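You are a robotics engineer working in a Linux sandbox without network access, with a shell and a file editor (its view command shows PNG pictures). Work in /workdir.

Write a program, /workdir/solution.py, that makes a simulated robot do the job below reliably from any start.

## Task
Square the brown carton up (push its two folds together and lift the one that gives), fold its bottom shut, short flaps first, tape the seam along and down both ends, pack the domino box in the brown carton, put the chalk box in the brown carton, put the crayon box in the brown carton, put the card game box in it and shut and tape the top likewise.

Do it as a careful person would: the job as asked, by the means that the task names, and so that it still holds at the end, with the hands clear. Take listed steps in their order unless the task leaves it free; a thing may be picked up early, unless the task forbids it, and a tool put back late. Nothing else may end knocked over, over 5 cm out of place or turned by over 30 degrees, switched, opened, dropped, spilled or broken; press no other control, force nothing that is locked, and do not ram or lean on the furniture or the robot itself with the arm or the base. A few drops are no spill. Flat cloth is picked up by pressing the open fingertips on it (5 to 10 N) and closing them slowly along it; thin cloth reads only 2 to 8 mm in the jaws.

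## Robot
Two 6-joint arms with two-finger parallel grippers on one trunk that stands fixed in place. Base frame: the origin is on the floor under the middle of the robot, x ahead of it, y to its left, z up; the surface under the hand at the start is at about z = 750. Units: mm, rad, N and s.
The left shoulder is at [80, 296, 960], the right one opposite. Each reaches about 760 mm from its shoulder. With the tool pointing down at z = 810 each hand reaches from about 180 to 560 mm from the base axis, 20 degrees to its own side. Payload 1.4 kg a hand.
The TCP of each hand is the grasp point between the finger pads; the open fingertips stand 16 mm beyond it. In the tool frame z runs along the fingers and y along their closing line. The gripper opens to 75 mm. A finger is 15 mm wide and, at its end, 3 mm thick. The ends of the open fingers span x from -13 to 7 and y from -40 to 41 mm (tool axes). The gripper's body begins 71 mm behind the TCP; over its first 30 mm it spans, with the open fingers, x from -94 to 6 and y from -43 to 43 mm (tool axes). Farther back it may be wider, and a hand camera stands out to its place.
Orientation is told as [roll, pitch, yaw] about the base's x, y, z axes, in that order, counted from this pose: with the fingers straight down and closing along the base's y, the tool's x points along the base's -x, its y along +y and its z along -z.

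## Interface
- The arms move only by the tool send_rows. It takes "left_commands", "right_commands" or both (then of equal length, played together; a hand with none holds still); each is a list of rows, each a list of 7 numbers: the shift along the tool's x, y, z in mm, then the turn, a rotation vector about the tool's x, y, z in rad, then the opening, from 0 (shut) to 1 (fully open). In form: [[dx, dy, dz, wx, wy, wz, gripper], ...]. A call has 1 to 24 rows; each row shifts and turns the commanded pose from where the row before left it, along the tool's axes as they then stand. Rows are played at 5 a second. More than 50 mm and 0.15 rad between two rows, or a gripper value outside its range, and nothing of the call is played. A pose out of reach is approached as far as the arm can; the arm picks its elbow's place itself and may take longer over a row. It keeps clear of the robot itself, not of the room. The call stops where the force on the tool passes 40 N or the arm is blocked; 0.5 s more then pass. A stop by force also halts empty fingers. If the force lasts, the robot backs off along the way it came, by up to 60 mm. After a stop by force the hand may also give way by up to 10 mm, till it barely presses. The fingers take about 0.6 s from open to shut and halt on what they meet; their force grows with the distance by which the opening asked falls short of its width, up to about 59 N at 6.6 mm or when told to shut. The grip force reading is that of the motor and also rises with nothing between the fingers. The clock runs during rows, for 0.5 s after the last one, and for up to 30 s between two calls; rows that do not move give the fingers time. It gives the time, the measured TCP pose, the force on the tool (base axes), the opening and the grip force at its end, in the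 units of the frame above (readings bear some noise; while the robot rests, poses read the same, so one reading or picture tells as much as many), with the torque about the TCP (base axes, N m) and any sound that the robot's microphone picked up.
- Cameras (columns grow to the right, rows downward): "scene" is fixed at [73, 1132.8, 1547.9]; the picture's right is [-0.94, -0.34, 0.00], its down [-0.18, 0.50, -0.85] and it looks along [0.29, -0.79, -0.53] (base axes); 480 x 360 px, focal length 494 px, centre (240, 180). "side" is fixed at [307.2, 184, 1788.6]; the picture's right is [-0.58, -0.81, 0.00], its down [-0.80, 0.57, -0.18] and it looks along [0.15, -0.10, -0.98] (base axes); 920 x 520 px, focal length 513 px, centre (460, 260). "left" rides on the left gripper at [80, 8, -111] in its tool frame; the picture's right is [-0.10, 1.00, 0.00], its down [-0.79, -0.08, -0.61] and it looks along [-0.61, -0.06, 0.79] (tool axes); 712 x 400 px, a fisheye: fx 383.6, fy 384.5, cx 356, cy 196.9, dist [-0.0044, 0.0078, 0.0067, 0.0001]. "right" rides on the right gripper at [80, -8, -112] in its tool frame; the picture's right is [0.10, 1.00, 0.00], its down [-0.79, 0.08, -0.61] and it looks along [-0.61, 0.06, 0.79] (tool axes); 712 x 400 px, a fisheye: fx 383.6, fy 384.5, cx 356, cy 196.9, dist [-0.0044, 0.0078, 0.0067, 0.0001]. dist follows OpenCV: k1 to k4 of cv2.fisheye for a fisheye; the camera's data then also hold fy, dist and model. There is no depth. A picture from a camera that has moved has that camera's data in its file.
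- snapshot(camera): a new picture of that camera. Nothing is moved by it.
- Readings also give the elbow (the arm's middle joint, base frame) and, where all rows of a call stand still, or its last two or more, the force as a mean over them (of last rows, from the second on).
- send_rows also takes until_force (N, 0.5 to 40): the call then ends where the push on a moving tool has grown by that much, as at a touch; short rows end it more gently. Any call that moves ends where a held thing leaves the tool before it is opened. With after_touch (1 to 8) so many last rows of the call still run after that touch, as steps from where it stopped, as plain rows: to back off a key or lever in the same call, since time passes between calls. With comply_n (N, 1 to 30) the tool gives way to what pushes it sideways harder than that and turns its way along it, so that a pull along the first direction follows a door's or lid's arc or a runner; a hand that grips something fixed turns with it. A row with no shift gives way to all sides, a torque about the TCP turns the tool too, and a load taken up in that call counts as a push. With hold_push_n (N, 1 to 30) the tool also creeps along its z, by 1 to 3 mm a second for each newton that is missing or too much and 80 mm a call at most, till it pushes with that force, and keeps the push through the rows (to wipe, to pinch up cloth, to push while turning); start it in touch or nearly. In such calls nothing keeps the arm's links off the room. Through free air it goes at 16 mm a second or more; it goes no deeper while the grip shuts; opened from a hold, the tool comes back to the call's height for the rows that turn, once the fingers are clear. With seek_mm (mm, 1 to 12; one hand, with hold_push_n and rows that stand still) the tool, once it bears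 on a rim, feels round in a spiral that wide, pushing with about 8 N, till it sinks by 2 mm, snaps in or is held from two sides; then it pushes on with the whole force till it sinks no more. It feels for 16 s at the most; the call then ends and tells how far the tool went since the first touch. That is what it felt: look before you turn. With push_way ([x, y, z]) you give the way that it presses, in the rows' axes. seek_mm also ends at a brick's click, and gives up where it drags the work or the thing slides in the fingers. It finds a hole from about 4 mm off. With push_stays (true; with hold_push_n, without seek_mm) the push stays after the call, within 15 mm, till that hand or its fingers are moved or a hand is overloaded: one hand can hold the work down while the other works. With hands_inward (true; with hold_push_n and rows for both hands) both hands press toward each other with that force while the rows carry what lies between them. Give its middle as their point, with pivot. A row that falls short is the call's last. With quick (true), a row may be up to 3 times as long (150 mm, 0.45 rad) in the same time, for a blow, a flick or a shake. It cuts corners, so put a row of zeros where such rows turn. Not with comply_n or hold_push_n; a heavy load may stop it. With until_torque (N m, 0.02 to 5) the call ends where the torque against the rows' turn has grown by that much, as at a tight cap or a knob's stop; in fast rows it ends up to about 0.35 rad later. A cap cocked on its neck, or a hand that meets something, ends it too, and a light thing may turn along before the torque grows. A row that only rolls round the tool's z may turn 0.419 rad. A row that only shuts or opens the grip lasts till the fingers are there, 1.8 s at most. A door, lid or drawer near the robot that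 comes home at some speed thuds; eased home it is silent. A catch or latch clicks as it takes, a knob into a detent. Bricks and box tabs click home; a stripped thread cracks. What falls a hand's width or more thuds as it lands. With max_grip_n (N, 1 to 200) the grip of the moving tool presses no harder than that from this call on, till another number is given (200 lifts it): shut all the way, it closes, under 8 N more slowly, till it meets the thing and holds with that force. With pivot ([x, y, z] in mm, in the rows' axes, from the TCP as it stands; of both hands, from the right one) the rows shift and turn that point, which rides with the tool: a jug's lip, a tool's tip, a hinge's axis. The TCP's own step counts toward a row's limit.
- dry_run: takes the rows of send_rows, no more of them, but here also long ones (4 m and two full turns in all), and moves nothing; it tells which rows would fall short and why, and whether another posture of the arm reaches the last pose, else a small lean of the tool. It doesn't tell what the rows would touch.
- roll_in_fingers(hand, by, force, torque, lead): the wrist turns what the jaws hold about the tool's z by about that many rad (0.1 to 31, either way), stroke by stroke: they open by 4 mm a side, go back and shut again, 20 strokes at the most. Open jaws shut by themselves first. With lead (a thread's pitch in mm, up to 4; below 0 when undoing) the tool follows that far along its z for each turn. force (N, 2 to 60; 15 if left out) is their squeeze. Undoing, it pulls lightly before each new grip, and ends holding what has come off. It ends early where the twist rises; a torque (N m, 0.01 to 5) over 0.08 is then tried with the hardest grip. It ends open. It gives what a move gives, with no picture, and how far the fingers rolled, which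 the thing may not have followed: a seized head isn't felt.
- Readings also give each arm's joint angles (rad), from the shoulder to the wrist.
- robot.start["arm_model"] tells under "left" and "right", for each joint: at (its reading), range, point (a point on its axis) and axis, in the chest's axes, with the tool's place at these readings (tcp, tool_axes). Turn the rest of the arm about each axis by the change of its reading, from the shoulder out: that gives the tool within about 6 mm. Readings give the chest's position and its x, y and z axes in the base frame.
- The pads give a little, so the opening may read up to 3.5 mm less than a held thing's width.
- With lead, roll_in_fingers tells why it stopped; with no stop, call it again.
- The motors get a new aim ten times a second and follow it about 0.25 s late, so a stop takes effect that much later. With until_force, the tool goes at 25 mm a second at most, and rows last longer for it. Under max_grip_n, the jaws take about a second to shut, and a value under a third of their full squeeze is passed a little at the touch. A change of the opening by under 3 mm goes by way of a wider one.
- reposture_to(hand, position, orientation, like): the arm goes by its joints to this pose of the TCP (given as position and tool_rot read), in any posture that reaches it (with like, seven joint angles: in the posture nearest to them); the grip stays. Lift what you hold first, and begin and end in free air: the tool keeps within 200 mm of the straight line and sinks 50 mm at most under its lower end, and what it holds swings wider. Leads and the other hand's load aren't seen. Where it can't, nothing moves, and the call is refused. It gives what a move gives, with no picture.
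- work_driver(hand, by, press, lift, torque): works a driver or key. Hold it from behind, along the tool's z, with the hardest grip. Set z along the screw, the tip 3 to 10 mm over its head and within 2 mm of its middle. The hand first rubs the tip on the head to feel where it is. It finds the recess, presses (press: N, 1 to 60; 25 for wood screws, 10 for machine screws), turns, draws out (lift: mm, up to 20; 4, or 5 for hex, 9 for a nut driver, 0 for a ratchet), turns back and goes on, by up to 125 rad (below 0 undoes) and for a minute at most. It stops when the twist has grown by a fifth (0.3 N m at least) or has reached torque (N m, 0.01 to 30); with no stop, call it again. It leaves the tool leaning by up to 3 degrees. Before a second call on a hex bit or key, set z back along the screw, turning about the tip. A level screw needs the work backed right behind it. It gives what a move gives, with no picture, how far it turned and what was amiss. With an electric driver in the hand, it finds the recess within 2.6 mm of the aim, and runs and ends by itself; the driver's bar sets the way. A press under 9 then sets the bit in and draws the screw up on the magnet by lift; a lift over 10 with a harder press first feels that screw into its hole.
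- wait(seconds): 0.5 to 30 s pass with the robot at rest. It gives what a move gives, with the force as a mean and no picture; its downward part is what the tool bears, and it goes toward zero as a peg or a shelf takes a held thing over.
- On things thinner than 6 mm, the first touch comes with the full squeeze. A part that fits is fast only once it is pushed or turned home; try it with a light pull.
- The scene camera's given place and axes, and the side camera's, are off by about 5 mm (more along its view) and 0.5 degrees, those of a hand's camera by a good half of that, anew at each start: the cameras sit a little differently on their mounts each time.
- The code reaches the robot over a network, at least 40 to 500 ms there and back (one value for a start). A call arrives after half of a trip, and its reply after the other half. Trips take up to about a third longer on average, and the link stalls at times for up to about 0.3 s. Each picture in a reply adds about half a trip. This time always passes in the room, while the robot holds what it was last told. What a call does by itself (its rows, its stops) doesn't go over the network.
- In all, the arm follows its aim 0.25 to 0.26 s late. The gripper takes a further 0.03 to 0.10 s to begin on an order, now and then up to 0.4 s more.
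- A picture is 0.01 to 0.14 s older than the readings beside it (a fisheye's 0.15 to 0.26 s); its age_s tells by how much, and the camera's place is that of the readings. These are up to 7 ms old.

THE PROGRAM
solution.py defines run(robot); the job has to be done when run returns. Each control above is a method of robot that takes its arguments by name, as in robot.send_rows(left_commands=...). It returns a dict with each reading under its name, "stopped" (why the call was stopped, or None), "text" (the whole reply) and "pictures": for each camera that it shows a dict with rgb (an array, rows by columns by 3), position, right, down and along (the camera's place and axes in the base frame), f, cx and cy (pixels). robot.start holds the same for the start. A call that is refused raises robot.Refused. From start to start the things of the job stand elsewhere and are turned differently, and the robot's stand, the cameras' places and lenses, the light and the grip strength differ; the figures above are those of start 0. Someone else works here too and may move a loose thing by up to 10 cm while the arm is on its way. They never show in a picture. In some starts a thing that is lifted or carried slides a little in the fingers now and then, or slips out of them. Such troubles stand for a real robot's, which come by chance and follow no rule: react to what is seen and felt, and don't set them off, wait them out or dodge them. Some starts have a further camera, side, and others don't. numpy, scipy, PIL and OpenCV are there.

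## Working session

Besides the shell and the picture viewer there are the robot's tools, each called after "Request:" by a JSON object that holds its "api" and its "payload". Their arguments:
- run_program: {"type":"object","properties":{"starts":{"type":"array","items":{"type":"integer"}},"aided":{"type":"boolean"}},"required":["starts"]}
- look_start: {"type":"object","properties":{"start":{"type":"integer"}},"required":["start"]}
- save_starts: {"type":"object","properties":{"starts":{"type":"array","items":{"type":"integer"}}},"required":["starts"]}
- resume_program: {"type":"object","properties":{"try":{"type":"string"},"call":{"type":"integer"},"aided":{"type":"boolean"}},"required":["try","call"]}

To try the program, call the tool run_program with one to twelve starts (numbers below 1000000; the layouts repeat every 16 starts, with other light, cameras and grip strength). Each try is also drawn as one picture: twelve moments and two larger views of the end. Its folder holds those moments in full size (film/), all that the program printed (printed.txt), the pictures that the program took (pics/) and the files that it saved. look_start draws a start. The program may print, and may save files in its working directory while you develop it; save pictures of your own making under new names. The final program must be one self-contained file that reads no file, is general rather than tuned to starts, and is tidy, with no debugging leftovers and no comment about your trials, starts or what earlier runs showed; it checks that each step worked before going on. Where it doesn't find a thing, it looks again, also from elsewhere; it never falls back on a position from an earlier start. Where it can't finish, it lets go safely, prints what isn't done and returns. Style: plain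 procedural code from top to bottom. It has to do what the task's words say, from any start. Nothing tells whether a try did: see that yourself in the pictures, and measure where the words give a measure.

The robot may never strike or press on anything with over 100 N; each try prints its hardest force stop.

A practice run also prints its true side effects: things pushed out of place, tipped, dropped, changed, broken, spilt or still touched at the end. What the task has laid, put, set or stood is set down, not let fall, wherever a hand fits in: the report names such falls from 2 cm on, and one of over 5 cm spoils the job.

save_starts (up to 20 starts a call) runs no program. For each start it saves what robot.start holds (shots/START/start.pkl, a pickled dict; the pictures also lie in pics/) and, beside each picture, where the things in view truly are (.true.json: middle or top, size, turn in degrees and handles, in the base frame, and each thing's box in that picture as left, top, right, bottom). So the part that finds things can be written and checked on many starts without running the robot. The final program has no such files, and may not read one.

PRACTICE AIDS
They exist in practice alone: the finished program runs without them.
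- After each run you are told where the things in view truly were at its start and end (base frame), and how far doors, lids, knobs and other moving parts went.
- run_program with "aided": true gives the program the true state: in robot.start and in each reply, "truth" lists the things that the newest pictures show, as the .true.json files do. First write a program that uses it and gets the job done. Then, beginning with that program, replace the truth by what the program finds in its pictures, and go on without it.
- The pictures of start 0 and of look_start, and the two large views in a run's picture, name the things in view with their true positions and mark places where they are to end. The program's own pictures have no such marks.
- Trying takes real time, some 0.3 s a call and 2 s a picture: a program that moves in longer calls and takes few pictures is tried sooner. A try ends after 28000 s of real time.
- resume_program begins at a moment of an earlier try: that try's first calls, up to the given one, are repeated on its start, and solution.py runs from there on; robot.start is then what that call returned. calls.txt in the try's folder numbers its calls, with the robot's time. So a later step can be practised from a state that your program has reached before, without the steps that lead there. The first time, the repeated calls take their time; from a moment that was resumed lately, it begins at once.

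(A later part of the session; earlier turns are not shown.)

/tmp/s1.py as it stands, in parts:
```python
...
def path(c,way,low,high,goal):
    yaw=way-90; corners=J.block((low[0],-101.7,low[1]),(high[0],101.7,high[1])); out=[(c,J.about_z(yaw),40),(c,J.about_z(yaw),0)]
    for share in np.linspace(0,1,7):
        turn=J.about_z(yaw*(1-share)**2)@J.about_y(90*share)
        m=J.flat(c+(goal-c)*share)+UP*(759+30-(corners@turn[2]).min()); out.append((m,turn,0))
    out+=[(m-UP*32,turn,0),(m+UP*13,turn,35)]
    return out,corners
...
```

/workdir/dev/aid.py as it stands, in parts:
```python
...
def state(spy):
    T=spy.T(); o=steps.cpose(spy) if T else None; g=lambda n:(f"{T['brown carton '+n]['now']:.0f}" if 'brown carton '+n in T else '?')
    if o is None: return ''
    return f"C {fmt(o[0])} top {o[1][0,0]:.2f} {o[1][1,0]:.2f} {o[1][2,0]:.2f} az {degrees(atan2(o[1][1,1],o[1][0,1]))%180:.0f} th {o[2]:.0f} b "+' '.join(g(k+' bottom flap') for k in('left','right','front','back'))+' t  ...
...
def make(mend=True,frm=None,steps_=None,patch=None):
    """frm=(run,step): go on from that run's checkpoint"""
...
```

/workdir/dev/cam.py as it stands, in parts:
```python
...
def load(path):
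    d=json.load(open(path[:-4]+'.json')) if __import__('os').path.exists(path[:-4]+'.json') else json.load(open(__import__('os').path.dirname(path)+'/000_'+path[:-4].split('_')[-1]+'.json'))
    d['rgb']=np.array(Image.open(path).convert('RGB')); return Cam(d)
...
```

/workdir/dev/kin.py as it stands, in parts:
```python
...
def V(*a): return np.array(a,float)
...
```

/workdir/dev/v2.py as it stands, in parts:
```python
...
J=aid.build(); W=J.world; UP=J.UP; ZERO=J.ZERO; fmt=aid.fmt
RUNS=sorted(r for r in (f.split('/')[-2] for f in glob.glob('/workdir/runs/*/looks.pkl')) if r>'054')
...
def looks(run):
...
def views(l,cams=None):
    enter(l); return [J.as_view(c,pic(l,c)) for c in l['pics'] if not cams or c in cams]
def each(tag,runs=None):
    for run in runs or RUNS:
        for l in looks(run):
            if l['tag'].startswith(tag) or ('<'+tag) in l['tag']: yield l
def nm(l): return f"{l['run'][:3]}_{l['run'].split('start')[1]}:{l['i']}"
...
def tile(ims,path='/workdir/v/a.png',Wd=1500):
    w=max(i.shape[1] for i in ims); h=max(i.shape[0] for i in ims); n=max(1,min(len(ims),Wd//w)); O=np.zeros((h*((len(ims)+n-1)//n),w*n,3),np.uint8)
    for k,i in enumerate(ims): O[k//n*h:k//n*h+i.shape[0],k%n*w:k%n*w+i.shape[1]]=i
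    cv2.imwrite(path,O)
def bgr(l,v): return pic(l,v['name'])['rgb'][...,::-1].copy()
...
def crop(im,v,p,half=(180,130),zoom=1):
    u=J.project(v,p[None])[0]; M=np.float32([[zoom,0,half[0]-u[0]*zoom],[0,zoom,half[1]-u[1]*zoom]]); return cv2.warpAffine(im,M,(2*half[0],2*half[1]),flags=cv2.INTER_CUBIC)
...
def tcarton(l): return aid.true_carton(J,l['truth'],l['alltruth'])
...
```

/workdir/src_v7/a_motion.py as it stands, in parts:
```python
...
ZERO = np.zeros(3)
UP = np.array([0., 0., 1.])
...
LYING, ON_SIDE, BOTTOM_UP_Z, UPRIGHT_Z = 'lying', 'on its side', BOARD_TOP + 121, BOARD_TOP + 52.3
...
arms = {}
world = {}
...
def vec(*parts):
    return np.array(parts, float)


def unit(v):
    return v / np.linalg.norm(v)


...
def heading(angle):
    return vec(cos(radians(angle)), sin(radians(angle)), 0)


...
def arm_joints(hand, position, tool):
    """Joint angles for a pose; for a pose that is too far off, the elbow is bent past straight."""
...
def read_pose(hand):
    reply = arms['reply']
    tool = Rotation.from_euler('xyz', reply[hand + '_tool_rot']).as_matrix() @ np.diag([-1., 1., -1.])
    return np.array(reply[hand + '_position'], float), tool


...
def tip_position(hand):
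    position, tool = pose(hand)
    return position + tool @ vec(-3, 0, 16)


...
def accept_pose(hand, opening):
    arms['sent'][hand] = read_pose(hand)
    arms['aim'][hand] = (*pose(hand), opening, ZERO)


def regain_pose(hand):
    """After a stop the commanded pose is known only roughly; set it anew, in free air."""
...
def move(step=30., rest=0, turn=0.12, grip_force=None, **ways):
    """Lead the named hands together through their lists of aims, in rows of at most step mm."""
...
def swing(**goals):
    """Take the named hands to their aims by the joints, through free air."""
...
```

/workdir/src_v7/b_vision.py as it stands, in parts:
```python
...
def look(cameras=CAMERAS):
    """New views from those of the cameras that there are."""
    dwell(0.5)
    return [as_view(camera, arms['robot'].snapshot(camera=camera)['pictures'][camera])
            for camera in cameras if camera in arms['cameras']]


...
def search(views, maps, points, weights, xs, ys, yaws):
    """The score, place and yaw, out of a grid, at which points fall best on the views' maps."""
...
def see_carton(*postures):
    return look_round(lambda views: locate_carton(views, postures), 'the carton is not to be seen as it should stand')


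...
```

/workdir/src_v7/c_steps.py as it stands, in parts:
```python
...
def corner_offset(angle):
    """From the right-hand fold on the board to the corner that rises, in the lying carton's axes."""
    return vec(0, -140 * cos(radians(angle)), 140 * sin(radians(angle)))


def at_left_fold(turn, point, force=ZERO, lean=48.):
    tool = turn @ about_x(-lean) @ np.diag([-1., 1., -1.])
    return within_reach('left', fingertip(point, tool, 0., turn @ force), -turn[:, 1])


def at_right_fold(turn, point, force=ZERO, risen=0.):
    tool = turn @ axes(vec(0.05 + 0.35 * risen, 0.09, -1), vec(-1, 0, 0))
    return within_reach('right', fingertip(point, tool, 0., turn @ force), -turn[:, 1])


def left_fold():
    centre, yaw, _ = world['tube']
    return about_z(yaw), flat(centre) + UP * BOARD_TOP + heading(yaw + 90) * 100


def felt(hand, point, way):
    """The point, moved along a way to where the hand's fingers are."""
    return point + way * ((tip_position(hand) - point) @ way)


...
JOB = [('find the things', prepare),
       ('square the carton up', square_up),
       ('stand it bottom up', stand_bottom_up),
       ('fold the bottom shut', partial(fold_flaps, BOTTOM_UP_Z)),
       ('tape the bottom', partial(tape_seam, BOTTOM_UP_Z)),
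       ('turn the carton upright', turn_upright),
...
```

```bash
cd /workdir; cat >> dev/aid.py <<'E'
def exp(run_,call,fn,mend=False):
    """go on from a look of an earlier run (resume at the call number of its last snapshot) with fn(J,spy)"""
    def patch(J,spy):
        L=[l for l in pickle.load(open(f'/workdir/runs/{run_}/looks.pkl','rb')) if l['n']<=call][-1]
        J.world.update(L['world']); spy.n=call; spy.truth={**L['alltruth'],**spy.truth}
        J.arms['reply']=spy.last={**L['reply'],**{k:v for k,v in spy.start.items() if k!='pictures'}}; J.arms['cameras']=list(pickle.load(open(f'/workdir/runs/{run_}/looks.pkl','rb'))[0]['pics'])
        for h in J.HANDS: J.accept_pose(h,1.)
        J.arms['astray']=set(J.HANDS)
        def step():
            for h in J.HANDS: J.regain_pose(h)
            fn(J,spy)
        J.JOB[:]=[('exp',step)]
    return make(mend,None,None,patch)
E
sed -n 60,66p runs/058_start103/calls.txt; sed -n 85,125p src/b_vision.py; sed -n 550,596p src/b_vision.py
cat > solution.py <<'E'
import sys; sys.path.insert(0,'/workdir/dev')
import aid, numpy as np
def fn(J,spy):
    globals().update({k:v for k,v in J.__dict__.items() if not k.startswith('__') and k!='run'})
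    see_carton(LYING)
    turn, fold = left_fold(); across = turn[:, 1]; lean=48
    def left(point, force=ZERO): return at_left_fold(turn, point, force, lean)
    def lower_to(height): move(step=25, left=[left(fold + across * 18 + UP * height)], right=[at_right_fold(turn, corner - across * 18 + UP * height)])
    corner = fold + turn @ (corner_offset(world['tube'][2]) - vec(0, 200, 0)) * vec(1, 1, 0)
    swing(left=left(fold + across * 18 + UP * 110), right=at_right_fold(turn, corner - across * 18 + UP * 110))
    lower_to(50); lower_to(17)
    move(step=3.5, left=[left(fold + across * 18 - UP * 5)], right=[at_right_fold(turn, corner - across * 18 - UP * 4)])
    move(step=6, rest=1, left=[left(fold + UP * 2, vec(0, -4, -2.5))], right=[at_right_fold(turn, corner + UP * 2, vec(0, 4, -1.5))])
    fold, corner = felt('left', fold, across), felt('right', corner, across)
    def raise_corner(stations, step):
        lefts, rights = [], []
        for angle, push in stations:
            way = unit(vec(0, 200, 0) - corner_offset(angle))
            lefts.append(left(fold + UP * 2, vec(0, -push * way[1], -2)))
            rights.append(at_right_fold(turn, corner + across * 140 + turn @ corner_offset(angle) + UP * (3 - angle / 8), way * push, min(1., angle / 70)))
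        try: move(step=step, rest=1, left=lefts, right=rights)
        finally:
            r=arms['reply']; print(stations,'F',r['left_wrist_force'],r['right_wrist_force'],'tips',tip_position('left')-fold,tip_position('right')-corner,aid.state(spy)[:48],'lag',np.round(arm_joints('right',*arms['sent']['right'])-arm_joints('right',*read_pose('right')),2).tolist(),r['stopped'])
    for s in ((0,12),(4,22),(5,27),(5,30),(5,33),(7,33),(9,33),(9,35),(9,37)):
        raise_corner((s,),15)
        if s in((5,27),(7,33)): look()
run=aid.exp('058_start103',65,fn)
E
```

```text
60 76.7 s send_rows
61 77.8 s wait
62 77.9 s snapshot
63 78.1 s snapshot
64 78.4 s snapshot
65 78.6 s snapshot
66 83.4 s send_rows
            cv2.fillConvexPoly(hidden, cv2.convexHull(project(view, cloud).astype(np.int32)), 1)
    hidden[[0, -1]], hidden[:, [0, -1]] = 1, 1
    view['clear'] = 1 - cv2.dilate(hidden, np.ones((7, 7), np.uint8)).astype(np.float32)
    return view


def look(cameras=CAMERAS):
    """New views from those of the cameras that there are."""
    dwell(0.5)
    return [as_view(camera, arms['robot'].snapshot(camera=camera)['pictures'][camera])
            for camera in cameras if camera in arms['cameras']]


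def lookouts(cameras=CAMERAS):
    """Take the hands to one raised place after another, and give the views from each."""
    for joints in LOOKOUTS:
        aims = {hand: (*arm_chain(hand, joints * SIDE[hand] ** vec(1, 0, 0, 0, 1, 1))[:2], 1., ZERO) for hand in HANDS}
        aims = {hand: aim for hand, aim in aims.items()
                if not len(arms['held'][hand]) and distance_to_block(hand_points(hand, *aim[:2]), *world['bulk']).min() > 30}
        if aims:
            swing(**aims)
            yield look(cameras)


def look_round(found, complaint):
    """Look from here, and then from elsewhere, until something is found in the views; gives these views."""
    for views in chain([look()], lookouts()):
        if found(views):
            return views
    raise Trouble(complaint)


def likeness(view, colour):
    """For each pixel, from 0 to 1, how well it has a colour."""
    hue, tolerance, weakest = COLOURS[colour]
    strength = np.linalg.norm(view['chroma'], axis=2)
    miss = abs(wrapped(np.degrees(np.arctan2(view['chroma'][..., 1], view['chroma'][..., 0])) - hue))
    return np.clip((strength - weakest) / 0.04 + 0.5, 0, 1) * np.clip((tolerance - miss) / 8 + 0.5, 0, 1)


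# ---------------------------------------------------------------- fitting shapes to pictures
        support, numbers, posture, fitted = max(trials, key=lambda trial: trial[0])
        if support > 0.56:
            break
    if posture in (BOTTOM_UP_Z, UPRIGHT_Z) and not is_shut(posture):
        support, numbers, _, fitted = refit_flaps(fitted, posture, numbers)
    world['debug'] = support, [round(trial[0], 2) for trial in trials]
    if support > 0.48:
        note_carton(posture, numbers)
        views[:] = fitted
    return support > 0.48


def see_carton(*postures):
    return look_round(lambda views: locate_carton(views, postures), 'the carton is not to be seen as it should stand')


def tube_stays():
    centre, yaw, angle = world['tube']
    support, numbers, _, _ = fit_carton(look(), LYING, [*centre[:2], yaw, angle])
    world['debug'] = support, numbers
    return support > 0.3 and np.linalg.norm(numbers[:2] - centre[:2]) < 10 and abs(numbers[2] - yaw) < 4


def colour_share(views, colour, points):
    """The share of some points on or in the carton at which at least one view shows a colour."""
    shown = [sample(likeness(view, colour) * view['clear'], project(view, points))
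             * (lead_of(world['shape'], view['position'], points) < 3) for view in views]
    return (np.max(shown, axis=0) > 0.4).mean()


def survey():
    """Find the board, and with it the faults of cameras and joints, and then the things on it."""
    views = [as_view(camera, picture) for camera, picture in arms['robot'].start['pictures'].items()]
    for count, more in enumerate(lookouts(HANDS)):
        views += more + (look(('scene', 'side')) if count == 1 else [])
        if count >= 3 and find_board(views):
            break
    else:
        raise Trouble('the board is not to be seen')
    views = views[len(arms['cameras']):]
    if not locate_carton(views, [LYING]):
        see_carton(LYING)
    if not locate_gun(views, on_whole_board(14)):
        find_gun()
    for name in BOXES:
        if not locate_box(views, name, on_whole_board(14)):
            find_box(name)
```

Request:
{"api": "resume_program", "payload": {"try": "058_start103", "call": 65, "aided": true}}

```text
start 103: the program ran to its end; ended at 107 s after 25 calls; force stops 0; side effects: toy carton is still touched; toy carton left is still touched; picture: runs/059_start103/film.png
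truly, at the start (base frame, mm): brown carton middle [331.0, 82.0, 761.0], turned -96.0 degrees; domino box middle [533.0, 178.0, 777.0], turned 82.0 degrees; brown carton inside top [287.0, 86.0, 832.0], turned -96.0 degrees; chalk box middle [288.0, -311.0, 774.0], turned -109.0 degrees; crayon box middle [433.0, 246.0, 773.0], turned 30.0 degrees; card game box middle [495.0, -323.0, 771.0], turned -69.0 degrees; base tier left snap bead middle [212.0, 588.0, 967.0], slid to 0.0 (shut 0.0, open 4.0); base tier left side panel middle [210.0, 588.0, 872.0], turned to 90.0 degrees (shut 0.0, open 90.0); base tier left door middle [336.0, 387.0, 871.0], turned to 0.0 degrees (shut 0.0, open 150.0); base tier front snap bead middle [445.0, 389.0, 967.0], slid to 0.0 (shut 0.0, open 4.0); brown carton back bottom flap middle [230.0, -48.0, 770.0], turned to 0.0 degrees (shut 90.0, open 0.0); brown carton back wall middle [316.0, -57.0, 770.0], turned to 178.0 degrees (shut 90.0, open 0.0); base tier door frame middle [445.0, 387.0, 846.0], turned to 90.0 degrees (shut 0.0, open 90.0); brown carton back top flap middle [402.0, -67.0, 770.0], turned to 0.0 degrees (shut 90.0, open 0.0); black work board middle [390.0, -90.0, 754.0], turned -90.0 degrees; brown carton front bottom flap middle [245.0, 91.0, 761.0], turned to 0.0 degrees (shut 90.0, open 0.0)
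truly, at the end (base frame, mm): brown carton middle [384.0, -9.0, 763.0], turned -90.0 degrees; domino box middle [533.0, 178.0, 777.0], turned 82.0 degrees; brown carton inside top [339.0, -11.0, 835.0], turned -90.0 degrees; chalk box middle [288.0, -311.0, 774.0], turned -109.0 degrees; crayon box middle [442.0, 275.0, 773.0], turned 0.0 degrees; card game box middle [495.0, -323.0, 771.0], turned -69.0 degrees; brown carton back wall middle [383.0, -150.0, 769.0], turned to 178.0 degrees (shut 90.0, open 0.0); brown carton left wall middle [384.0, 20.0, 770.0], turned to 2.0 degrees (shut 90.0, open 0.0); brown carton back bottom flap middle [297.0, -149.0, 769.0], turned to 0.0 degrees (shut 90.0, open 0.0); brown carton left bottom flap middle [302.0, 21.0, 770.0], turned to 0.0 degrees (shut 90.0, open 0.0); brown carton back top flap middle [469.0, -150.0, 769.0], turned to 0.0 degrees (shut 90.0, open 0.0); brown carton left top flap middle [467.0, 20.0, 770.0], turned to 0.0 degrees (shut 90.0, open 0.0); black work board middle [390.0, -90.0, 754.0], turned -90.0 degrees; brown carton front bottom flap middle [298.0, -9.0, 763.0], turned to 0.0 degrees (shut 90.0, open 0.0); brown carton front top flap middle [470.0, -10.0, 763.0], turned to 0.0 degrees (shut 90.0, open 0.0); red tape gun middle [398.0, -450.0, 788.0], turned 0.0 degrees
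truly, parts that move: base tier left snap bead slides from 0 (shut) to 4 (open) mm: 0 at the start, 0 to 0 on the way, 0 at the end; base tier left side panel turns from 0 (shut) to 90 (open) degrees: 90 at the start, 90 to 90 on the way, 90 at the end; base tier left door turns from 0 (shut) to 150 (open) degrees: 0 at the start, 0 to 0 on the way, 0 at the end; base tier front snap bead slides from 0 (shut) to 4 (open) mm: 0 at the start, 0 to 0 on the way, 0 at the end; brown carton back bottom flap turns from 90 (shut) to 0 (open) degrees: 0 at the start, 0 to 0 on the way, 0 at the end; brown carton back wall turns from 90 (shut) to 0 (open) degrees: 178 at the start, 168.1 to 178 on the way, 178 at the end; base tier door frame turns from 0 (shut) to 90 (open) degrees: 90 at the start, 90 to 90 on the way, 90 at the end; brown carton back top flap turns from 90 (shut) to 0 (open) degrees: 0 at the start, 0 to 0 on the way, 0 at the end
((0, 12),) F [1.0, 12.0, 2.0] [-0.9, -12.9, 0.8] tips [-1.7 -1.1  1.7] [2.  2.7 4.1] C 386 -69 767 top 1.00 -0.01 -0.00 az 90 th 2 b  lag [0.05, -0.01, 0.0, -0.04, -0.17, 0.07] None
((4, 22),) F [-1.7, 22.1, 2.3] [-1.2, -22.9, 0.6] tips [-2.5 -2.4  2.6] [ 1.5  5.7 12. ] C 385 -69 771 top 1.00 -0.01 0.00 az 89 th 6 b 0 lag [0.09, -0.01, -0.01, -0.07, -0.32, 0.11] None
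((5, 27),) F [-1.4, 25.7, 1.1] [0.5, -27.6, 1.7] tips [-2.7 -3.4  2.9] [ 1.8  7.  15.3] C 386 -68 772 top 1.00 -0.01 0.00 az 90 th 8 b 0 lag [0.11, -0.01, -0.01, -0.09, -0.4, 0.13] None
((5, 30),) F [0.4, 29.1, 1.9] [-0.2, -30.2, 2.0] tips [-3.  -3.9  3.2] [ 2.3  7.6 15.6] C 386 -68 772 top 1.00 -0.01 0.00 az 89 th 8 b 0 lag [0.12, -0.01, -0.02, -0.1, -0.44, 0.14] None
((5, 33),) F [-0.2, 31.7, 1.5] [1.2, -32.1, 2.3] tips [-3.3 -4.   3.5] [ 2.3  8.5 16.3] C 386 -68 773 top 1.00 -0.01 0.00 az 89 th 8 b 0 lag [0.13, -0.0, -0.02, -0.11, -0.49, 0.16] None
((7, 33),) F [0.4, 32.1, 2.0] [0.5, -31.6, 3.1] tips [-3.3 -4.   3.5] [ 2.3  8.9 20.9] C 386 -68 775 top 1.00 -0.01 0.00 az 90 th 10 b  lag [0.13, -0.0, -0.01, -0.12, -0.49, 0.16] None
((9, 33),) F [-1.0, 31.8, 1.9] [1.0, -30.3, 4.2] tips [-3.3 -4.   3.5] [ 2.3  9.6 25.6] C 386 -67 777 top 1.00 -0.01 0.00 az 90 th 12 b  lag [0.13, -0.0, -0.01, -0.12, -0.5, 0.15] None
((9, 35),) F [-1.0, 0.7, -0.7] [-1.9, -0.1, 0.6] tips [-5.  -5.3  4.9] [ 0.5 16.8 25.9] C 383 -74 765 top 1.00 -0.01 0.00 az 89 th 2 b 0 lag [0.13, -0.01, -0.01, -0.13, -0.51, 0.16] None
((9, 37),) F [-0.4, 0.3, 0.6] [0.3, -0.7, 0.5] tips [ -5.3 -10.8   7.3] [-0.9 25.4 26.3] C 384 -80 766 top 1.00 -0.01 0.00 az 90 th 2 b 0 lag [0.13, -0.01, -0.02, -0.14, -0.5, 0.16] None
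All steps are done.
t 106.5 cpu 2 MB 139 C 384 -80 766 top 1.00 -0.01 0.00 az 90 th 2 b 0 -0 0 0 t 0 ? ? 0
```

```bash
cd /workdir; python3 - <<'E'
s=open('solution.py').read()
i=s.index("    for s in ((0,12)"); j=s.index("run=aid.exp")
s=s[:i]+'''    for s in ([(0,12)],[(2,16)],[(3,19)],[(4,22)],[(5,27)]*10,[(5,29)]*10,[(5,31)]*10,[(5,32)]*10,[(5,33)]*10,[(5,35)]*10):
        try: raise_corner(s,15)
        except Stopped: break
        if abs(arms['reply']['right_wrist_force'][1])<5: break
    print(arms['reply']['text'][:600])
'''+s[j:]
s=s.replace("print(stations,","print(stations[0],np.linalg.norm(arms['sent']['right'][0]-read_pose('right')[0]).round(),")
open('solution.py','w').write(s)
E
```

```text
(no output)
```

Request:
{"api": "resume_program", "payload": {"try": "058_start103", "call": 65, "aided": true}}

```text
start 103: the program ran to its end; ended at 113 s after 20 calls; force stops 0; side effects: none; picture: runs/060_start103/film.png
truly, at the start (base frame, mm): brown carton middle [331.0, 82.0, 761.0], turned -96.0 degrees; domino box middle [533.0, 178.0, 777.0], turned 82.0 degrees; brown carton inside top [287.0, 86.0, 832.0], turned -96.0 degrees; chalk box middle [288.0, -311.0, 774.0], turned -109.0 degrees; crayon box middle [433.0, 246.0, 773.0], turned 30.0 degrees; card game box middle [495.0, -323.0, 771.0], turned -69.0 degrees; base tier left snap bead middle [212.0, 588.0, 967.0], slid to 0.0 (shut 0.0, open 4.0); base tier left side panel middle [210.0, 588.0, 872.0], turned to 90.0 degrees (shut 0.0, open 90.0); base tier left door middle [336.0, 387.0, 871.0], turned to 0.0 degrees (shut 0.0, open 150.0); base tier front snap bead middle [445.0, 389.0, 967.0], slid to 0.0 (shut 0.0, open 4.0); brown carton back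 bottom flap middle [230.0, -48.0, 770.0], turned to 0.0 degrees (shut 90.0, open 0.0); brown carton back wall middle [316.0, -57.0, 770.0], turned to 178.0 degrees (shut 90.0, open 0.0); base tier door frame middle [445.0, 387.0, 846.0], turned to 90.0 degrees (shut 0.0, open 90.0); brown carton back top flap middle [402.0, -67.0, 770.0], turned to 0.0 degrees (shut 90.0, open 0.0); black work board middle [390.0, -90.0, 754.0], turned -90.0 degrees; brown carton front bottom flap middle [245.0, 91.0, 761.0], turned to 0.0 degrees (shut 90.0, open 0.0)
truly, at the end (base frame, mm): brown carton middle [384.0, -2.0, 761.0], turned -91.0 degrees; domino box middle [533.0, 178.0, 777.0], turned 82.0 degrees; brown carton inside top [340.0, -2.0, 832.0], turned -91.0 degrees; chalk box middle [288.0, -311.0, 774.0], turned -109.0 degrees; crayon box middle [442.0, 275.0, 773.0], turned 0.0 degrees; card game box middle [495.0, -323.0, 771.0], turned -69.0 degrees; brown carton right wall middle [382.0, -172.0, 763.0], turned to 2.0 degrees (shut 90.0, open 0.0); brown carton left wall middle [385.0, 28.0, 767.0], turned to 2.0 degrees (shut 90.0, open 0.0); brown carton back wall middle [382.0, -142.0, 770.0], turned to 178.0 degrees (shut 90.0, open 0.0); brown carton right bottom flap middle [300.0, -171.0, 763.0], turned to -0.0 degrees (shut 90.0, open 0.0); brown carton left bottom flap middle [302.0, 29.0, 767.0], turned to 0.0 degrees (shut 90.0, open 0.0); brown carton left top flap middle [467.0, 27.0, 767.0], turned to 0.0 degrees (shut 90.0, open 0.0); brown carton back bottom flap middle [296.0, -141.0, 770.0], turned to 0.0 degrees (shut 90.0, open 0.0); brown carton back top flap middle [469.0, -143.0, 770.0], turned to 0.0 degrees (shut 90.0, open 0.0);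 brown carton front bottom flap middle [298.0, -1.0, 761.0], turned to 0.0 degrees (shut 90.0, open 0.0); brown carton front top flap middle [471.0, -3.0, 761.0], turned to 0.0 degrees (shut 90.0, open 0.0)
truly, parts that move: base tier left snap bead slides from 0 (shut) to 4 (open) mm: 0 at the start, 0 to 0 on the way, 0 at the end; base tier left side panel turns from 0 (shut) to 90 (open) degrees: 90 at the start, 90 to 90 on the way, 90 at the end; base tier left door turns from 0 (shut) to 150 (open) degrees: 0 at the start, 0 to 0 on the way, 0 at the end; base tier front snap bead slides from 0 (shut) to 4 (open) mm: 0 at the start, 0 to 0 on the way, 0 at the end; brown carton back bottom flap turns from 90 (shut) to 0 (open) degrees: 0 at the start, 0 to 0 on the way, 0 at the end; brown carton back wall turns from 90 (shut) to 0 (open) degrees: 178 at the start, 171.6 to 178 on the way, 178 at the end; base tier door frame turns from 0 (shut) to 90 (open) degrees: 90 at the start, 90 to 90 on the way, 90 at the end; brown carton back top flap turns from 90 (shut) to 0 (open) degrees: 0 at the start, 0 to 0 on the way, 0 at the end
, 0.07] None
(2, 16) 66.0 F [-0.2, 15.8, 1.0] [-0.4, -14.4, 0.5] tips [-1.1 -1.2  2.2] [-0.   3.4  6.5] C 384 -73 768 top 1.00 -0.01 -0.00 az 89 th 2 b  lag [0.07, -0.01, -0.0, -0.06, -0.23, 0.08] None
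(3, 19) 78.0 F [1.4, 18.3, 1.2] [-0.3, -18.8, 1.5] tips [-1.  -1.9  2.9] [ 0.1  4.6 10.1] C 384 -72 770 top 1.00 -0.01 -0.00 az 89 th 5 b  lag [0.08, -0.01, -0.01, -0.06, -0.28, 0.09] None
(4, 22) 90.0 F [-1.1, 20.3, -0.5] [-0.6, -21.1, 1.0] tips [-1.6 -2.5  2.6] [ 0.3  5.2 11.6] C 384 -72 771 top 1.00 -0.01 -0.00 az 89 th 6 b  lag [0.09, -0.01, -0.01, -0.08, -0.32, 0.11] None
(5, 27) 109.0 F [-1.3, 25.4, 1.8] [-0.1, -26.2, 1.2] tips [-1.9 -2.7  3. ] [ 1.   7.  15.4] C 384 -72 772 top 1.00 -0.01 -0.00 az 89 th 8 b  lag [0.11, -0.01, -0.02, -0.09, -0.4, 0.13] None
(5, 29) 117.0 F [0.3, 29.5, 2.5] [-0.5, -27.6, 1.5] tips [-2.  -3.1  3.2] [ 1.   7.5 16.2] C 384 -72 773 top 1.00 -0.01 -0.00 az 89 th 8 b  lag [0.11, -0.0, -0.02, -0.1, -0.44, 0.14] None
(5, 31) 124.0 F [0.8, 30.4, 2.7] [-0.3, -30.5, 2.3] tips [-1.8 -3.4  3.5] [ 1.2  8.  16.5] C 384 -72 773 top 1.00 -0.01 -0.00 az 89 th 8 b  lag [0.12, -0.0, -0.02, -0.1, -0.47, 0.14] None
(5, 32) 128.0 F [-0.7, 31.2, 3.0] [-1.6, -31.1, 2.6] tips [-1.9 -3.5  3.6] [ 1.5  8.4 17.3] C 384 -72 773 top 1.00 -0.01 -0.00 az 89 th 8 b  lag [0.12, -0.0, -0.02, -0.11, -0.49, 0.15] None
(5, 33) 132.0 F [0.5, 31.3, 2.4] [-1.2, -31.2, 2.0] tips [-2.  -3.6  3.7] [ 1.6  8.6 17.4] C 384 -72 773 top 1.00 -0.01 -0.00 az 89 th 8 b  lag [0.12, -0.0, -0.02, -0.12, -0.5, 0.15] None
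(5, 35) 0.0 F [0.3, 0.5, -0.7] [-0.1, -0.4, 0.1] tips [-2.2  1.4  1.3] [-2.2 -5.1 16.2] C 383 -73 766 top 1.00 -0.01 0.00 az 89 th 2 b 0 lag [0.0, 0.0, 0.0, 0.0, 0.0, 0.0] stopped in row 3 (right hand): the arm was blocked; the commanded pose is now the measured one
clock: 112.7
left_position: [386.3, 109.9, 768.9]
left_tool_rot: [-0.801, 0.091, 0.007]
left_wrist_force: [0.3, 0.5, -0.7]
left_mean force: [-0.37, 33.33, 1.11]
left_moment: [0.02, -0.04, 0.02]
left_gripper_width: 0.0
left_finger_force: 40.7
left_joint angles: [0.183, 0.808, 0.0, 1.847, 0.379, 0.771, 0.272]
left_elbow: [272.0, 263.3, 1140.5]
right_position: [375.3, -249.4, 790.6]
right_tool_rot: [0.024, -0.038, 0.031]
right_wrist_force: [-0.1, -0.4, 0.1]
right_mean force: [-1.48, -35.34, 3.26]
right_moment: [-0.05, 0.05, 0.04]
right_gripper_width: 0.0
right_finger_force: 37.6
right_joint angle
All steps are done.
t 112.7 cpu 2 MB 139 C 383 -73 766 top 1.00 -0.01 0.00 az 89 th 2 b 0 ? 0 0 t 0 ? 0 0
```

```bash
cd /workdir; for s in 99 101 104 105 107 108 109 110 111; do echo "== $s"; python3 - $s <<'E'
import sys,re
L=[l for l in open(f'/workdir/runs/058_start{sys.argv[1]}/trace.txt') if ' roller ' in l]
rows=[];cur=[]
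last=0
for l in L:
    n=int(l.split()[0]); m=re.search(r'roller (-?\d+) (-?\d+) (-?\d+)',l)
    if n-last>30 and cur: rows.append(cur); cur=[]
    last=n
    if 'roll:' in l: cur.append(m[2])
rows.append(cur)
for r in rows: print(' '.join(r))
E
grep -h "is_taped\|roller" runs/058_start$s/vis.txt | cut -d' ' -f4- | cut -c1-70 | tr '\n' ';'; echo; done
```

```text
== 99
-4 0 -2 5 5 1 -3 3 1 3 3 3 1 -0 -0 -19 7 0 -3 -1 1 3 3
2 1 1 6 5 2 -1 3 2 2 2 2 1 -0 1 -26 11 4 -1 -1 1 2 1
roller -3.0 -3.0 -3.8 e -0.7 -3.3 0.9 (([3.7,-1.8,1.3,-0.8]),(0.45)) c;is_taped True [(1.0),(1.0),(1.0)] cpu0;roller -2.7 -3.5 -2.6 e 0.3 -5.5 0.3 (([2.6,-1.1,-0.2,-1.3]),(0.45)) c;is_taped True [(1.0),(1.0),(1.0)] cpu0;
== 101
-4 6 5 5 5 4 0 2 5 8 7 9 7 3 4 -6 8 4 4 6 10 9 11
-5 1 1 6 5 -1 0 5 5 4 6 4 2 3 2 -17 9 4 2 2 5 4 6
roller -4.0 -3.6 -2.9 e -4.5 -4.9 1.3 (([2.7,-2.2,1.3,-1.1]),(0.50)) c;is_taped True [(1.0),(1.0),(1.0)] cpu0;roller -3.3 -2.2 -1.9 e -0.8 -4.0 1.1 (([1.7,-2.1,1.4,-0.6]),(0.48)) c;is_taped True [(1.0),(1.0),(1.0)] cpu0;
== 104
5 7 6 9 8 7 5 7 12 8 10 11 9 8 6 -17 20 10 8 7 8 12 14
0 3 6 10 18 -6 -2 4 9 6 5 7 3 4 3 -21 17 1 0 3 7 10 6
roller 1.0 6.8 -6.9 e -0.4 -8.2 -1.2 (([6.3,-3.3,1.1,2.3]),(0.50)) cpu;is_taped True [(1.0),(1.0),(1.0)] cpu0;roller -6.4 -6.9 -1.5 e -0.7 -7.6 1.1 (([1.5,-2.4,2.8,-1.9]),(0.55)) c;is_taped True [(1.0),(1.0),(1.0)] cpu0;
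== 105
3 1 6 7 7 8 -1 6 6 6 9 11 6 6 6 -15 14 6 7 7 9 12 9
roller -4.0 -8.5 -1.4 e 1.5 -6.4 1.5 (([1.8,0.3,2.7,-2.]),(0.40)) cpu1;is_taped True [(1.0),(1.0),(1.0)] cpu1;
== 107
6 4 3 4 7 6 5 10 9 8 12 12 11 10 8 -8 15 10 11 13 16 14 13
-7 -1 -0 5 7 -7 -4 0 5 3 4 5 3 2 4 -18 10 4 4 5 7 7 6
roller -2.8 -4.2 1.2 e -3.7 -2.4 4.2 (([-1.,-0.2,1.8,-0.9]),(0.55)) cp;is_taped True [(1.0),(1.0),(1.0)] cpu1;roller -3.8 -1.9 3.9 e -2.4 2.7 4.3 (([-4.2,-1.6,2.6,-0.3]),(0.49)) cp;is_taped True [(1.0),(1.0),(1.0)] cpu0;
== 108
-2 1 1 7 6 3 -0 5 5 5 8 7 5 2 1 -15 14 3 1 3 7 8 8
-1 3 4 4 5 4 -0 3 7 6 6 5 3 1 3 -20 15 3 2 2 6 7 4
roller -2.8 -2.3 -0.1 e -0.9 -3.1 1.7 (([-0.,-1.4,1.1,-0.7]),(0.56)) c;is_taped True [(1.0),(1.0),(1.0)] cpu0;roller -3.0 -3.8 0.5 e -1.8 -4.4 2.4 (([-0.5,-0.7,1.,-1.1]),(0.64)) cp;is_taped True [(1.0),(1.0),(1.0)] cpu0;
== 109
1 4 3 2 2 2 -3 2 4 3 5 5 3 2 1 -23 13 1 0 1 6 8 5
1 3 3 7 7 1 0 1 3 3 5 5 1 3 2 -17 8 -0 1 2 6 6 1
roller -3.9 -2.5 -0.2 e -1.2 -4.4 0.6 (([-0.1,-2.2,1.9,-0.6]),(0.55)) ;is_taped True [(1.0),(1.0),(1.0)] cpu0;roller -4.8 -3.8 -2.0 e -0.2 -4.6 0.4 (([1.7,-2.6,2.2,-1.]),(0.54)) cp;is_taped True [(1.0),(1.0),(1.0)] cpu0;
== 110
1 5 3 2 2 3 -3 2 5 3 6 6 5 4 4 -17 9 2 2 3 8 7 7
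0 3 2 7 6 -1 -2 1 4 3 4 5 2 3 2 1 -3 -3 3 5 7 4 5
roller -3.7 -5.6 -2.2 e -1.1 -3.6 1.2 (([2.3,-0.9,1.6,-1.5]),(0.61)) c;is_taped True [(1.0),(1.0),(1.0)] cpu0;roller -4.8 -9.6 -3.8 e -2.7 -3.4 0.6 (([4.2,-0.2,2.8,-2.3]),(0.53)) c;is_taped True [(1.0),(1.0),(1.0)] cpu0;
== 111
2 5 4 5 4 2 -2 6 6 4 8 8 9 7 6 -12 13 7 8 9 10 10 12
-1 2 1 6 3 -4 -6 1 5 1 1 2 1 1 0 -18 6 2 2 0 5 5 3
roller -1.4 -6.9 -2.5 e -1.7 -8.1 0.1 (([3.1,1.6,1.1,-1.6]),(0.44)) cp;is_taped True [(1.0),(1.0),(1.0)] cpu0;roller -1.6 -4.6 -0.3 e -1.1 -3.8 3.2 (([0.6,0.7,-0.6,-1.6]),(0.43)) c;is_taped True [(1.0),(1.0),(1.0)] cpu0;
```

View /workdir/runs/058_start109/film.png

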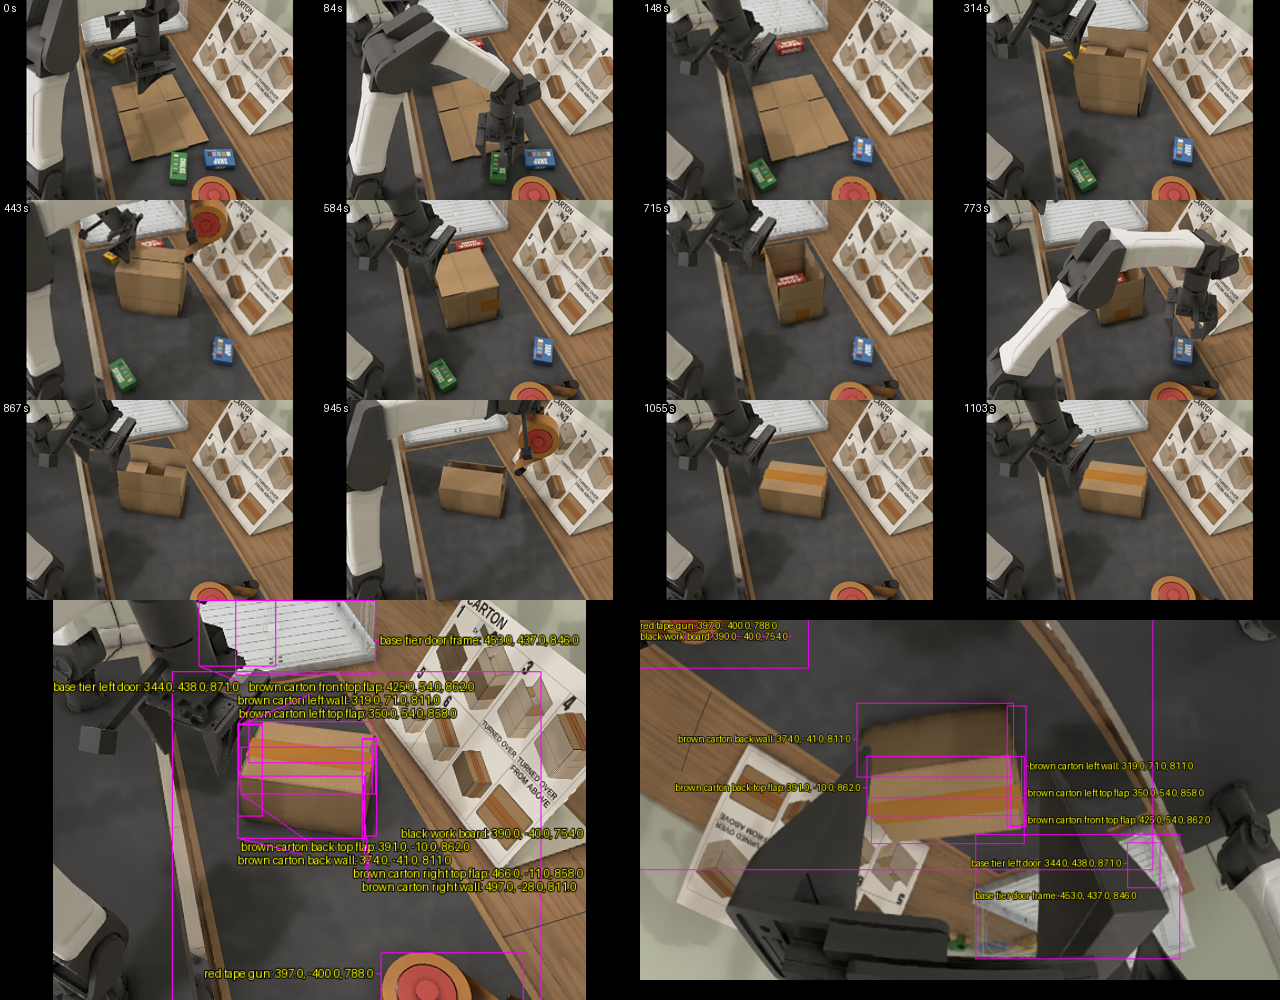

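```bash
cd /workdir; for s in 104 109; do grep " roller " runs/058_start$s/trace.txt | sed -n '17,28p' | sed -E 's/ t[0-9]+ / /; s/<apply_tape:[0-9]+//; s/ top .* az/ az/; s/ th .* roller/ roller/' | cut -c1-170; echo; done
```

```text
231 roll:822<run_tape:845 r[-9 6 -1 F -1 -0 3 w22] | C 403 15 880 az 152 roller -11 10 14 heard: rip, rip
232 roll:822<run_tape:845 r[-8 7 1 F 1 0 4 w22] | C 403 14 880 az 152 roller 16 11 13 heard: rip
233 roll:822<run_tape:845 r[-8 7 2 F -0 -0 3 w22] | C 403 14 880 az 152 roller 41 9 13 heard: rip
234 roll:822<run_tape:845 r[-7 5 2 F 1 0 4 w22] | C 403 14 880 az 152 roller 60 8 15 heard: rip
235 roll:822<run_tape:845 r[-8 4 2 F 0 -1 3 w22] | C 403 14 880 az 152 roller 86 6 13 heard: rip
236 roll:822<run_tape:845 r[-18 3 -40 F 0 1 -4 w22] | C 403 14 880 az 152 roller 124 -17 -36 heard: rip
237 roll:822<run_tape:846 r[-3 1 -1 F 1 -0 -4 w22] | C 403 14 880 az 152 roller 135 20 -11 
238 roll:822<run_tape:847 l[-8 6 -4 F 2 0 19 w0] r[5 -1 -0 F -6 4 -4 w22] | C 403 13 880 az 152 roller 118 10 -11 heard: rip
239 roll:822<run_tape:848 r[4 -4 1 F -5 3 -3 w22] | C 403 13 880 az 152 roller 116 8 -32 heard: rip
240 roll:822<run_tape:849 r[3 -4 -3 F -4 2 -1 w22] | C 403 13 880 az 152 roller 116 7 -56 heard: rip
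241 roll:822<run_tape:850 r[-1 -3 -6 F -2 1 -4 w22] | C 403 13 880 az 153 roller 120 8 -60 heard: snap
242 roll:822<run_tape:851 l[-6 5 -2 F -1 1 17 w0] r[-3 -1 -2 F 0 0 -5 w22] | C 403 12 880 az 153 roller 148 12 -54 

255 roll:822<run_tape:845 r[-7 6 0 F 1 0 4 w22] | C 403 22 880 az 152 roller -18 5 12 heard: rip
256 roll:822<run_tape:845 r[-7 6 2 F 1 0 5 w22] | C 403 22 880 az 152 roller 12 5 13 heard: rip
257 roll:822<run_tape:845 r[-7 6 2 F 0 1 4 w22] | C 403 22 880 az 152 roller 38 3 12 heard: rip
258 roll:822<run_tape:845 r[-8 6 2 F 1 0 4 w22] | C 403 22 880 az 151 roller 60 2 12 heard: rip
259 roll:822<run_tape:845 r[-7 5 2 F 1 -1 4 w22] | C 403 22 880 az 151 roller 83 1 13 heard: rip
260 roll:822<run_tape:845 r[-18 3 -41 F -0 1 -3 w22] | C 403 22 880 az 151 roller 126 -23 -40 heard: rip
261 roll:822<run_tape:846 r[-0 1 -2 F 1 -2 -3 w22] | C 404 22 880 az 152 roller 136 13 -12 
262 roll:822<run_tape:847 l[-8 6 -3 F 1 -0 18 w0] r[8 -4 -3 F -6 3 -5 w22] | C 404 21 880 az 152 roller 116 1 -13 heard: rip
263 roll:822<run_tape:848 r[6 -6 -4 F -4 2 -2 w22] | C 404 21 880 az 152 roller 114 0 -34 heard: rip
264 roll:822<run_tape:849 r[5 -7 -5 F -5 3 -3 w22] | C 404 21 880 az 152 roller 116 1 -57 heard: rip
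265 roll:822<run_tape:850 r[3 -4 -7 F -2 1 -5 w22] | C 404 21 880 az 152 roller 115 6 -60 heard: snap
266 roll:822<run_tape:851 l[-6 5 -1 F -1 1 16 w0] r[-1 -1 -4 F -0 -1 -5 w22] | C 404 20 880 az 152 roller 148 8 -59 
```

```bash
cd /workdir; cat dev/v2.py; grep -h " roller " runs/058_start109/trace.txt | sed -n '4,16p' | sed -E 's/ t[0-9]+ / /; s/<apply_tape:[0-9]+//; s/ top .* az/ az/; s/ th .* roller/ roller/' | cut -c1-170
```

```text
"""vision harness for runs from 053 on"""
import sys,pickle,glob,copy,time,os
sys.path.insert(0,'/workdir/dev')
import numpy as np,cv2,aid,lay,steps,lib
from kin import *
J=aid.build(); W=J.world; UP=J.UP; ZERO=J.ZERO; fmt=aid.fmt
RUNS=sorted(r for r in (f.split('/')[-2] for f in glob.glob('/workdir/runs/*/looks.pkl')) if r>'054')
_c={}
def looks(run):
    if run not in _c:
        _c[run]=pickle.load(open(f'/workdir/runs/{run}/looks.pkl','rb'))
        files=sorted((f for f in glob.glob(f'/workdir/runs/{run}/pics/*.png') if not f.split('/')[-1].startswith('000_')),key=lambda f:int(f.split('/')[-1].split('_')[0]))
        for i,l in enumerate(_c[run]):
            l['run']=run; l['i']=i
            for c,p in l['pics'].items():
                p['file']=files.pop(0) if files else None
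                assert p['file'] is None or p['file'].endswith(c+'.png'),(run,i,c,p['file'])
    return _c[run]
def pic(l,c):
    p=l['pics'][c]; return {**p,'rgb':cv2.imread(p['file'])[...,::-1].copy()}
def enter(l):
    J.arms.update(reply=l['reply'],held=l['held'],load={'left':None,'right':None},cameras=list(l['pics'])); W.clear(); W.update(copy.deepcopy(l['world']))
def views(l,cams=None):
    enter(l); return [J.as_view(c,pic(l,c)) for c in l['pics'] if not cams or c in cams]
def each(tag,runs=None):
    for run in runs or RUNS:
        for l in looks(run):
            if l['tag'].startswith(tag) or ('<'+tag) in l['tag']: yield l
def nm(l): return f"{l['run'][:3]}_{l['run'].split('start')[1]}:{l['i']}"
def get(s):
    a,i=s.split(':'); a=a.split('_'); return looks(f'{a[0]}_start{a[1]}')[int(i)]
def tile(ims,path='/workdir/v/a.png',Wd=1500):
    w=max(i.shape[1] for i in ims); h=max(i.shape[0] for i in ims); n=max(1,min(len(ims),Wd//w)); O=np.zeros((h*((len(ims)+n-1)//n),w*n,3),np.uint8)
    for k,i in enumerate(ims): O[k//n*h:k//n*h+i.shape[0],k%n*w:k%n*w+i.shape[1]]=i
    cv2.imwrite(path,O)
def bgr(l,v): return pic(l,v['name'])['rgb'][...,::-1].copy()
def wire(im,v,faces,col=(255,0,255)):
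    for f in faces:
        for a,b in zip(f,np.roll(f,1,0)):
            uv=J.project(v,np.linspace(a,b,12))
            if np.abs(uv).max()<3000: cv2.polylines(im,[np.round(uv*16).astype(np.int32)],False,col,1,cv2.LINE_AA,4)
    return im
def crop(im,v,p,half=(180,130),zoom=1):
    u=J.project(v,p[None])[0]; M=np.float32([[zoom,0,half[0]-u[0]*zoom],[0,zoom,half[1]-u[1]*zoom]]); return cv2.warpAffine(im,M,(2*half[0],2*half[1]),flags=cv2.INTER_CUBIC)
def tbox(l,n): t=l['alltruth'][n]; return J.flat(t['centre']),t['yaw']
def tcarton(l): return aid.true_carton(J,l['truth'],l['alltruth'])
def err(got,true,per=180): return V(*(got[0]-true[0])[:2],J.wrapped(got[1]-true[1],per))
242 run_tape:827 l[-6 6 -1 F -2 1 20 w67] | C 404 25 880 az 152 roller -144 -2 67 
243 roll:822<run_tape:828 r[-0 0 -5 F 0 -0 -4 w22] | C 404 24 880 az 152 roller -140 1 -58 
244 roll:822<run_tape:829 r[1 0 -7 F 0 0 -4 w22] | C 404 24 880 az 151 roller -117 4 -59 
245 roll:822<run_tape:830 l[-3 5 -2 F -5 4 18 w67] r[-0 1 -7 F 6 -3 -4 w22] | C 404 24 880 az 152 roller -116 3 -59 
246 roll:822<run_tape:832 r[1 -0 -5 F 6 -2 -4 w22] | C 404 24 880 az 152 roller -117 2 -31 heard: rip
247 roll:822<run_tape:833 r[0 0 -4 F 5 -4 -5 w22] | C 404 24 880 az 152 roller -116 2 -5 heard: rip
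248 roll:822<run_tape:834 l[-5 5 -2 F -1 1 17 w68] r[-1 0 -3 F -1 -1 -4 w22] | C 404 24 880 az 152 roller -113 2 38 
249 roll:822<run_tape:836 r[-7 5 -8 F 0 -1 -4 w22] | C 404 24 880 az 152 roller -84 -3 32 
250 roll:822<run_tape:838 r[-6 5 -3 F 1 0 -3 w22] | C 404 24 880 az 152 roller -84 2 14 
251 roll:822<run_tape:839 r[-5 4 -2 F 1 -1 4 w22] | C 404 23 880 az 152 roller -84 4 13 heard: rip
252 roll:822<run_tape:840 r[-6 5 -2 F 2 -0 5 w22] | C 404 23 880 az 152 roller -53 3 13 heard: rip
253 run_tape:842 l[1 1 -3 F 0 1 -1 w68] | C 404 23 880 az 152 roller -53 3 13 
254 run_tape:843 l[-6 7 -1 F -2 1 17 w0] | C 404 23 880 az 152 roller -51 3 13 
```

```bash
cd /workdir; cat > /tmp/a.py <<'E'
import sys; sys.path.insert(0,'/workdir/dev')
from v2 import *
ims=[]
for run in [r for r in RUNS if r.startswith('058')]:
    for l in each('is_taped',[run]):
        if 'left' not in l['pics']: continue
        p,n=tcarton(l); e=J.heading(n[2]); v=views(l,['left'])[0]
        im=crop(bgr(l,v),v,V(n[0],n[1],p+35)+e*102,(125,110),2.0); cv2.putText(im,nm(l),(3,14),0,.5,(255,255,255)); ims.append(im)
tile(ims)
E
python3 /tmp/a.py
```

```text
(no output)
```

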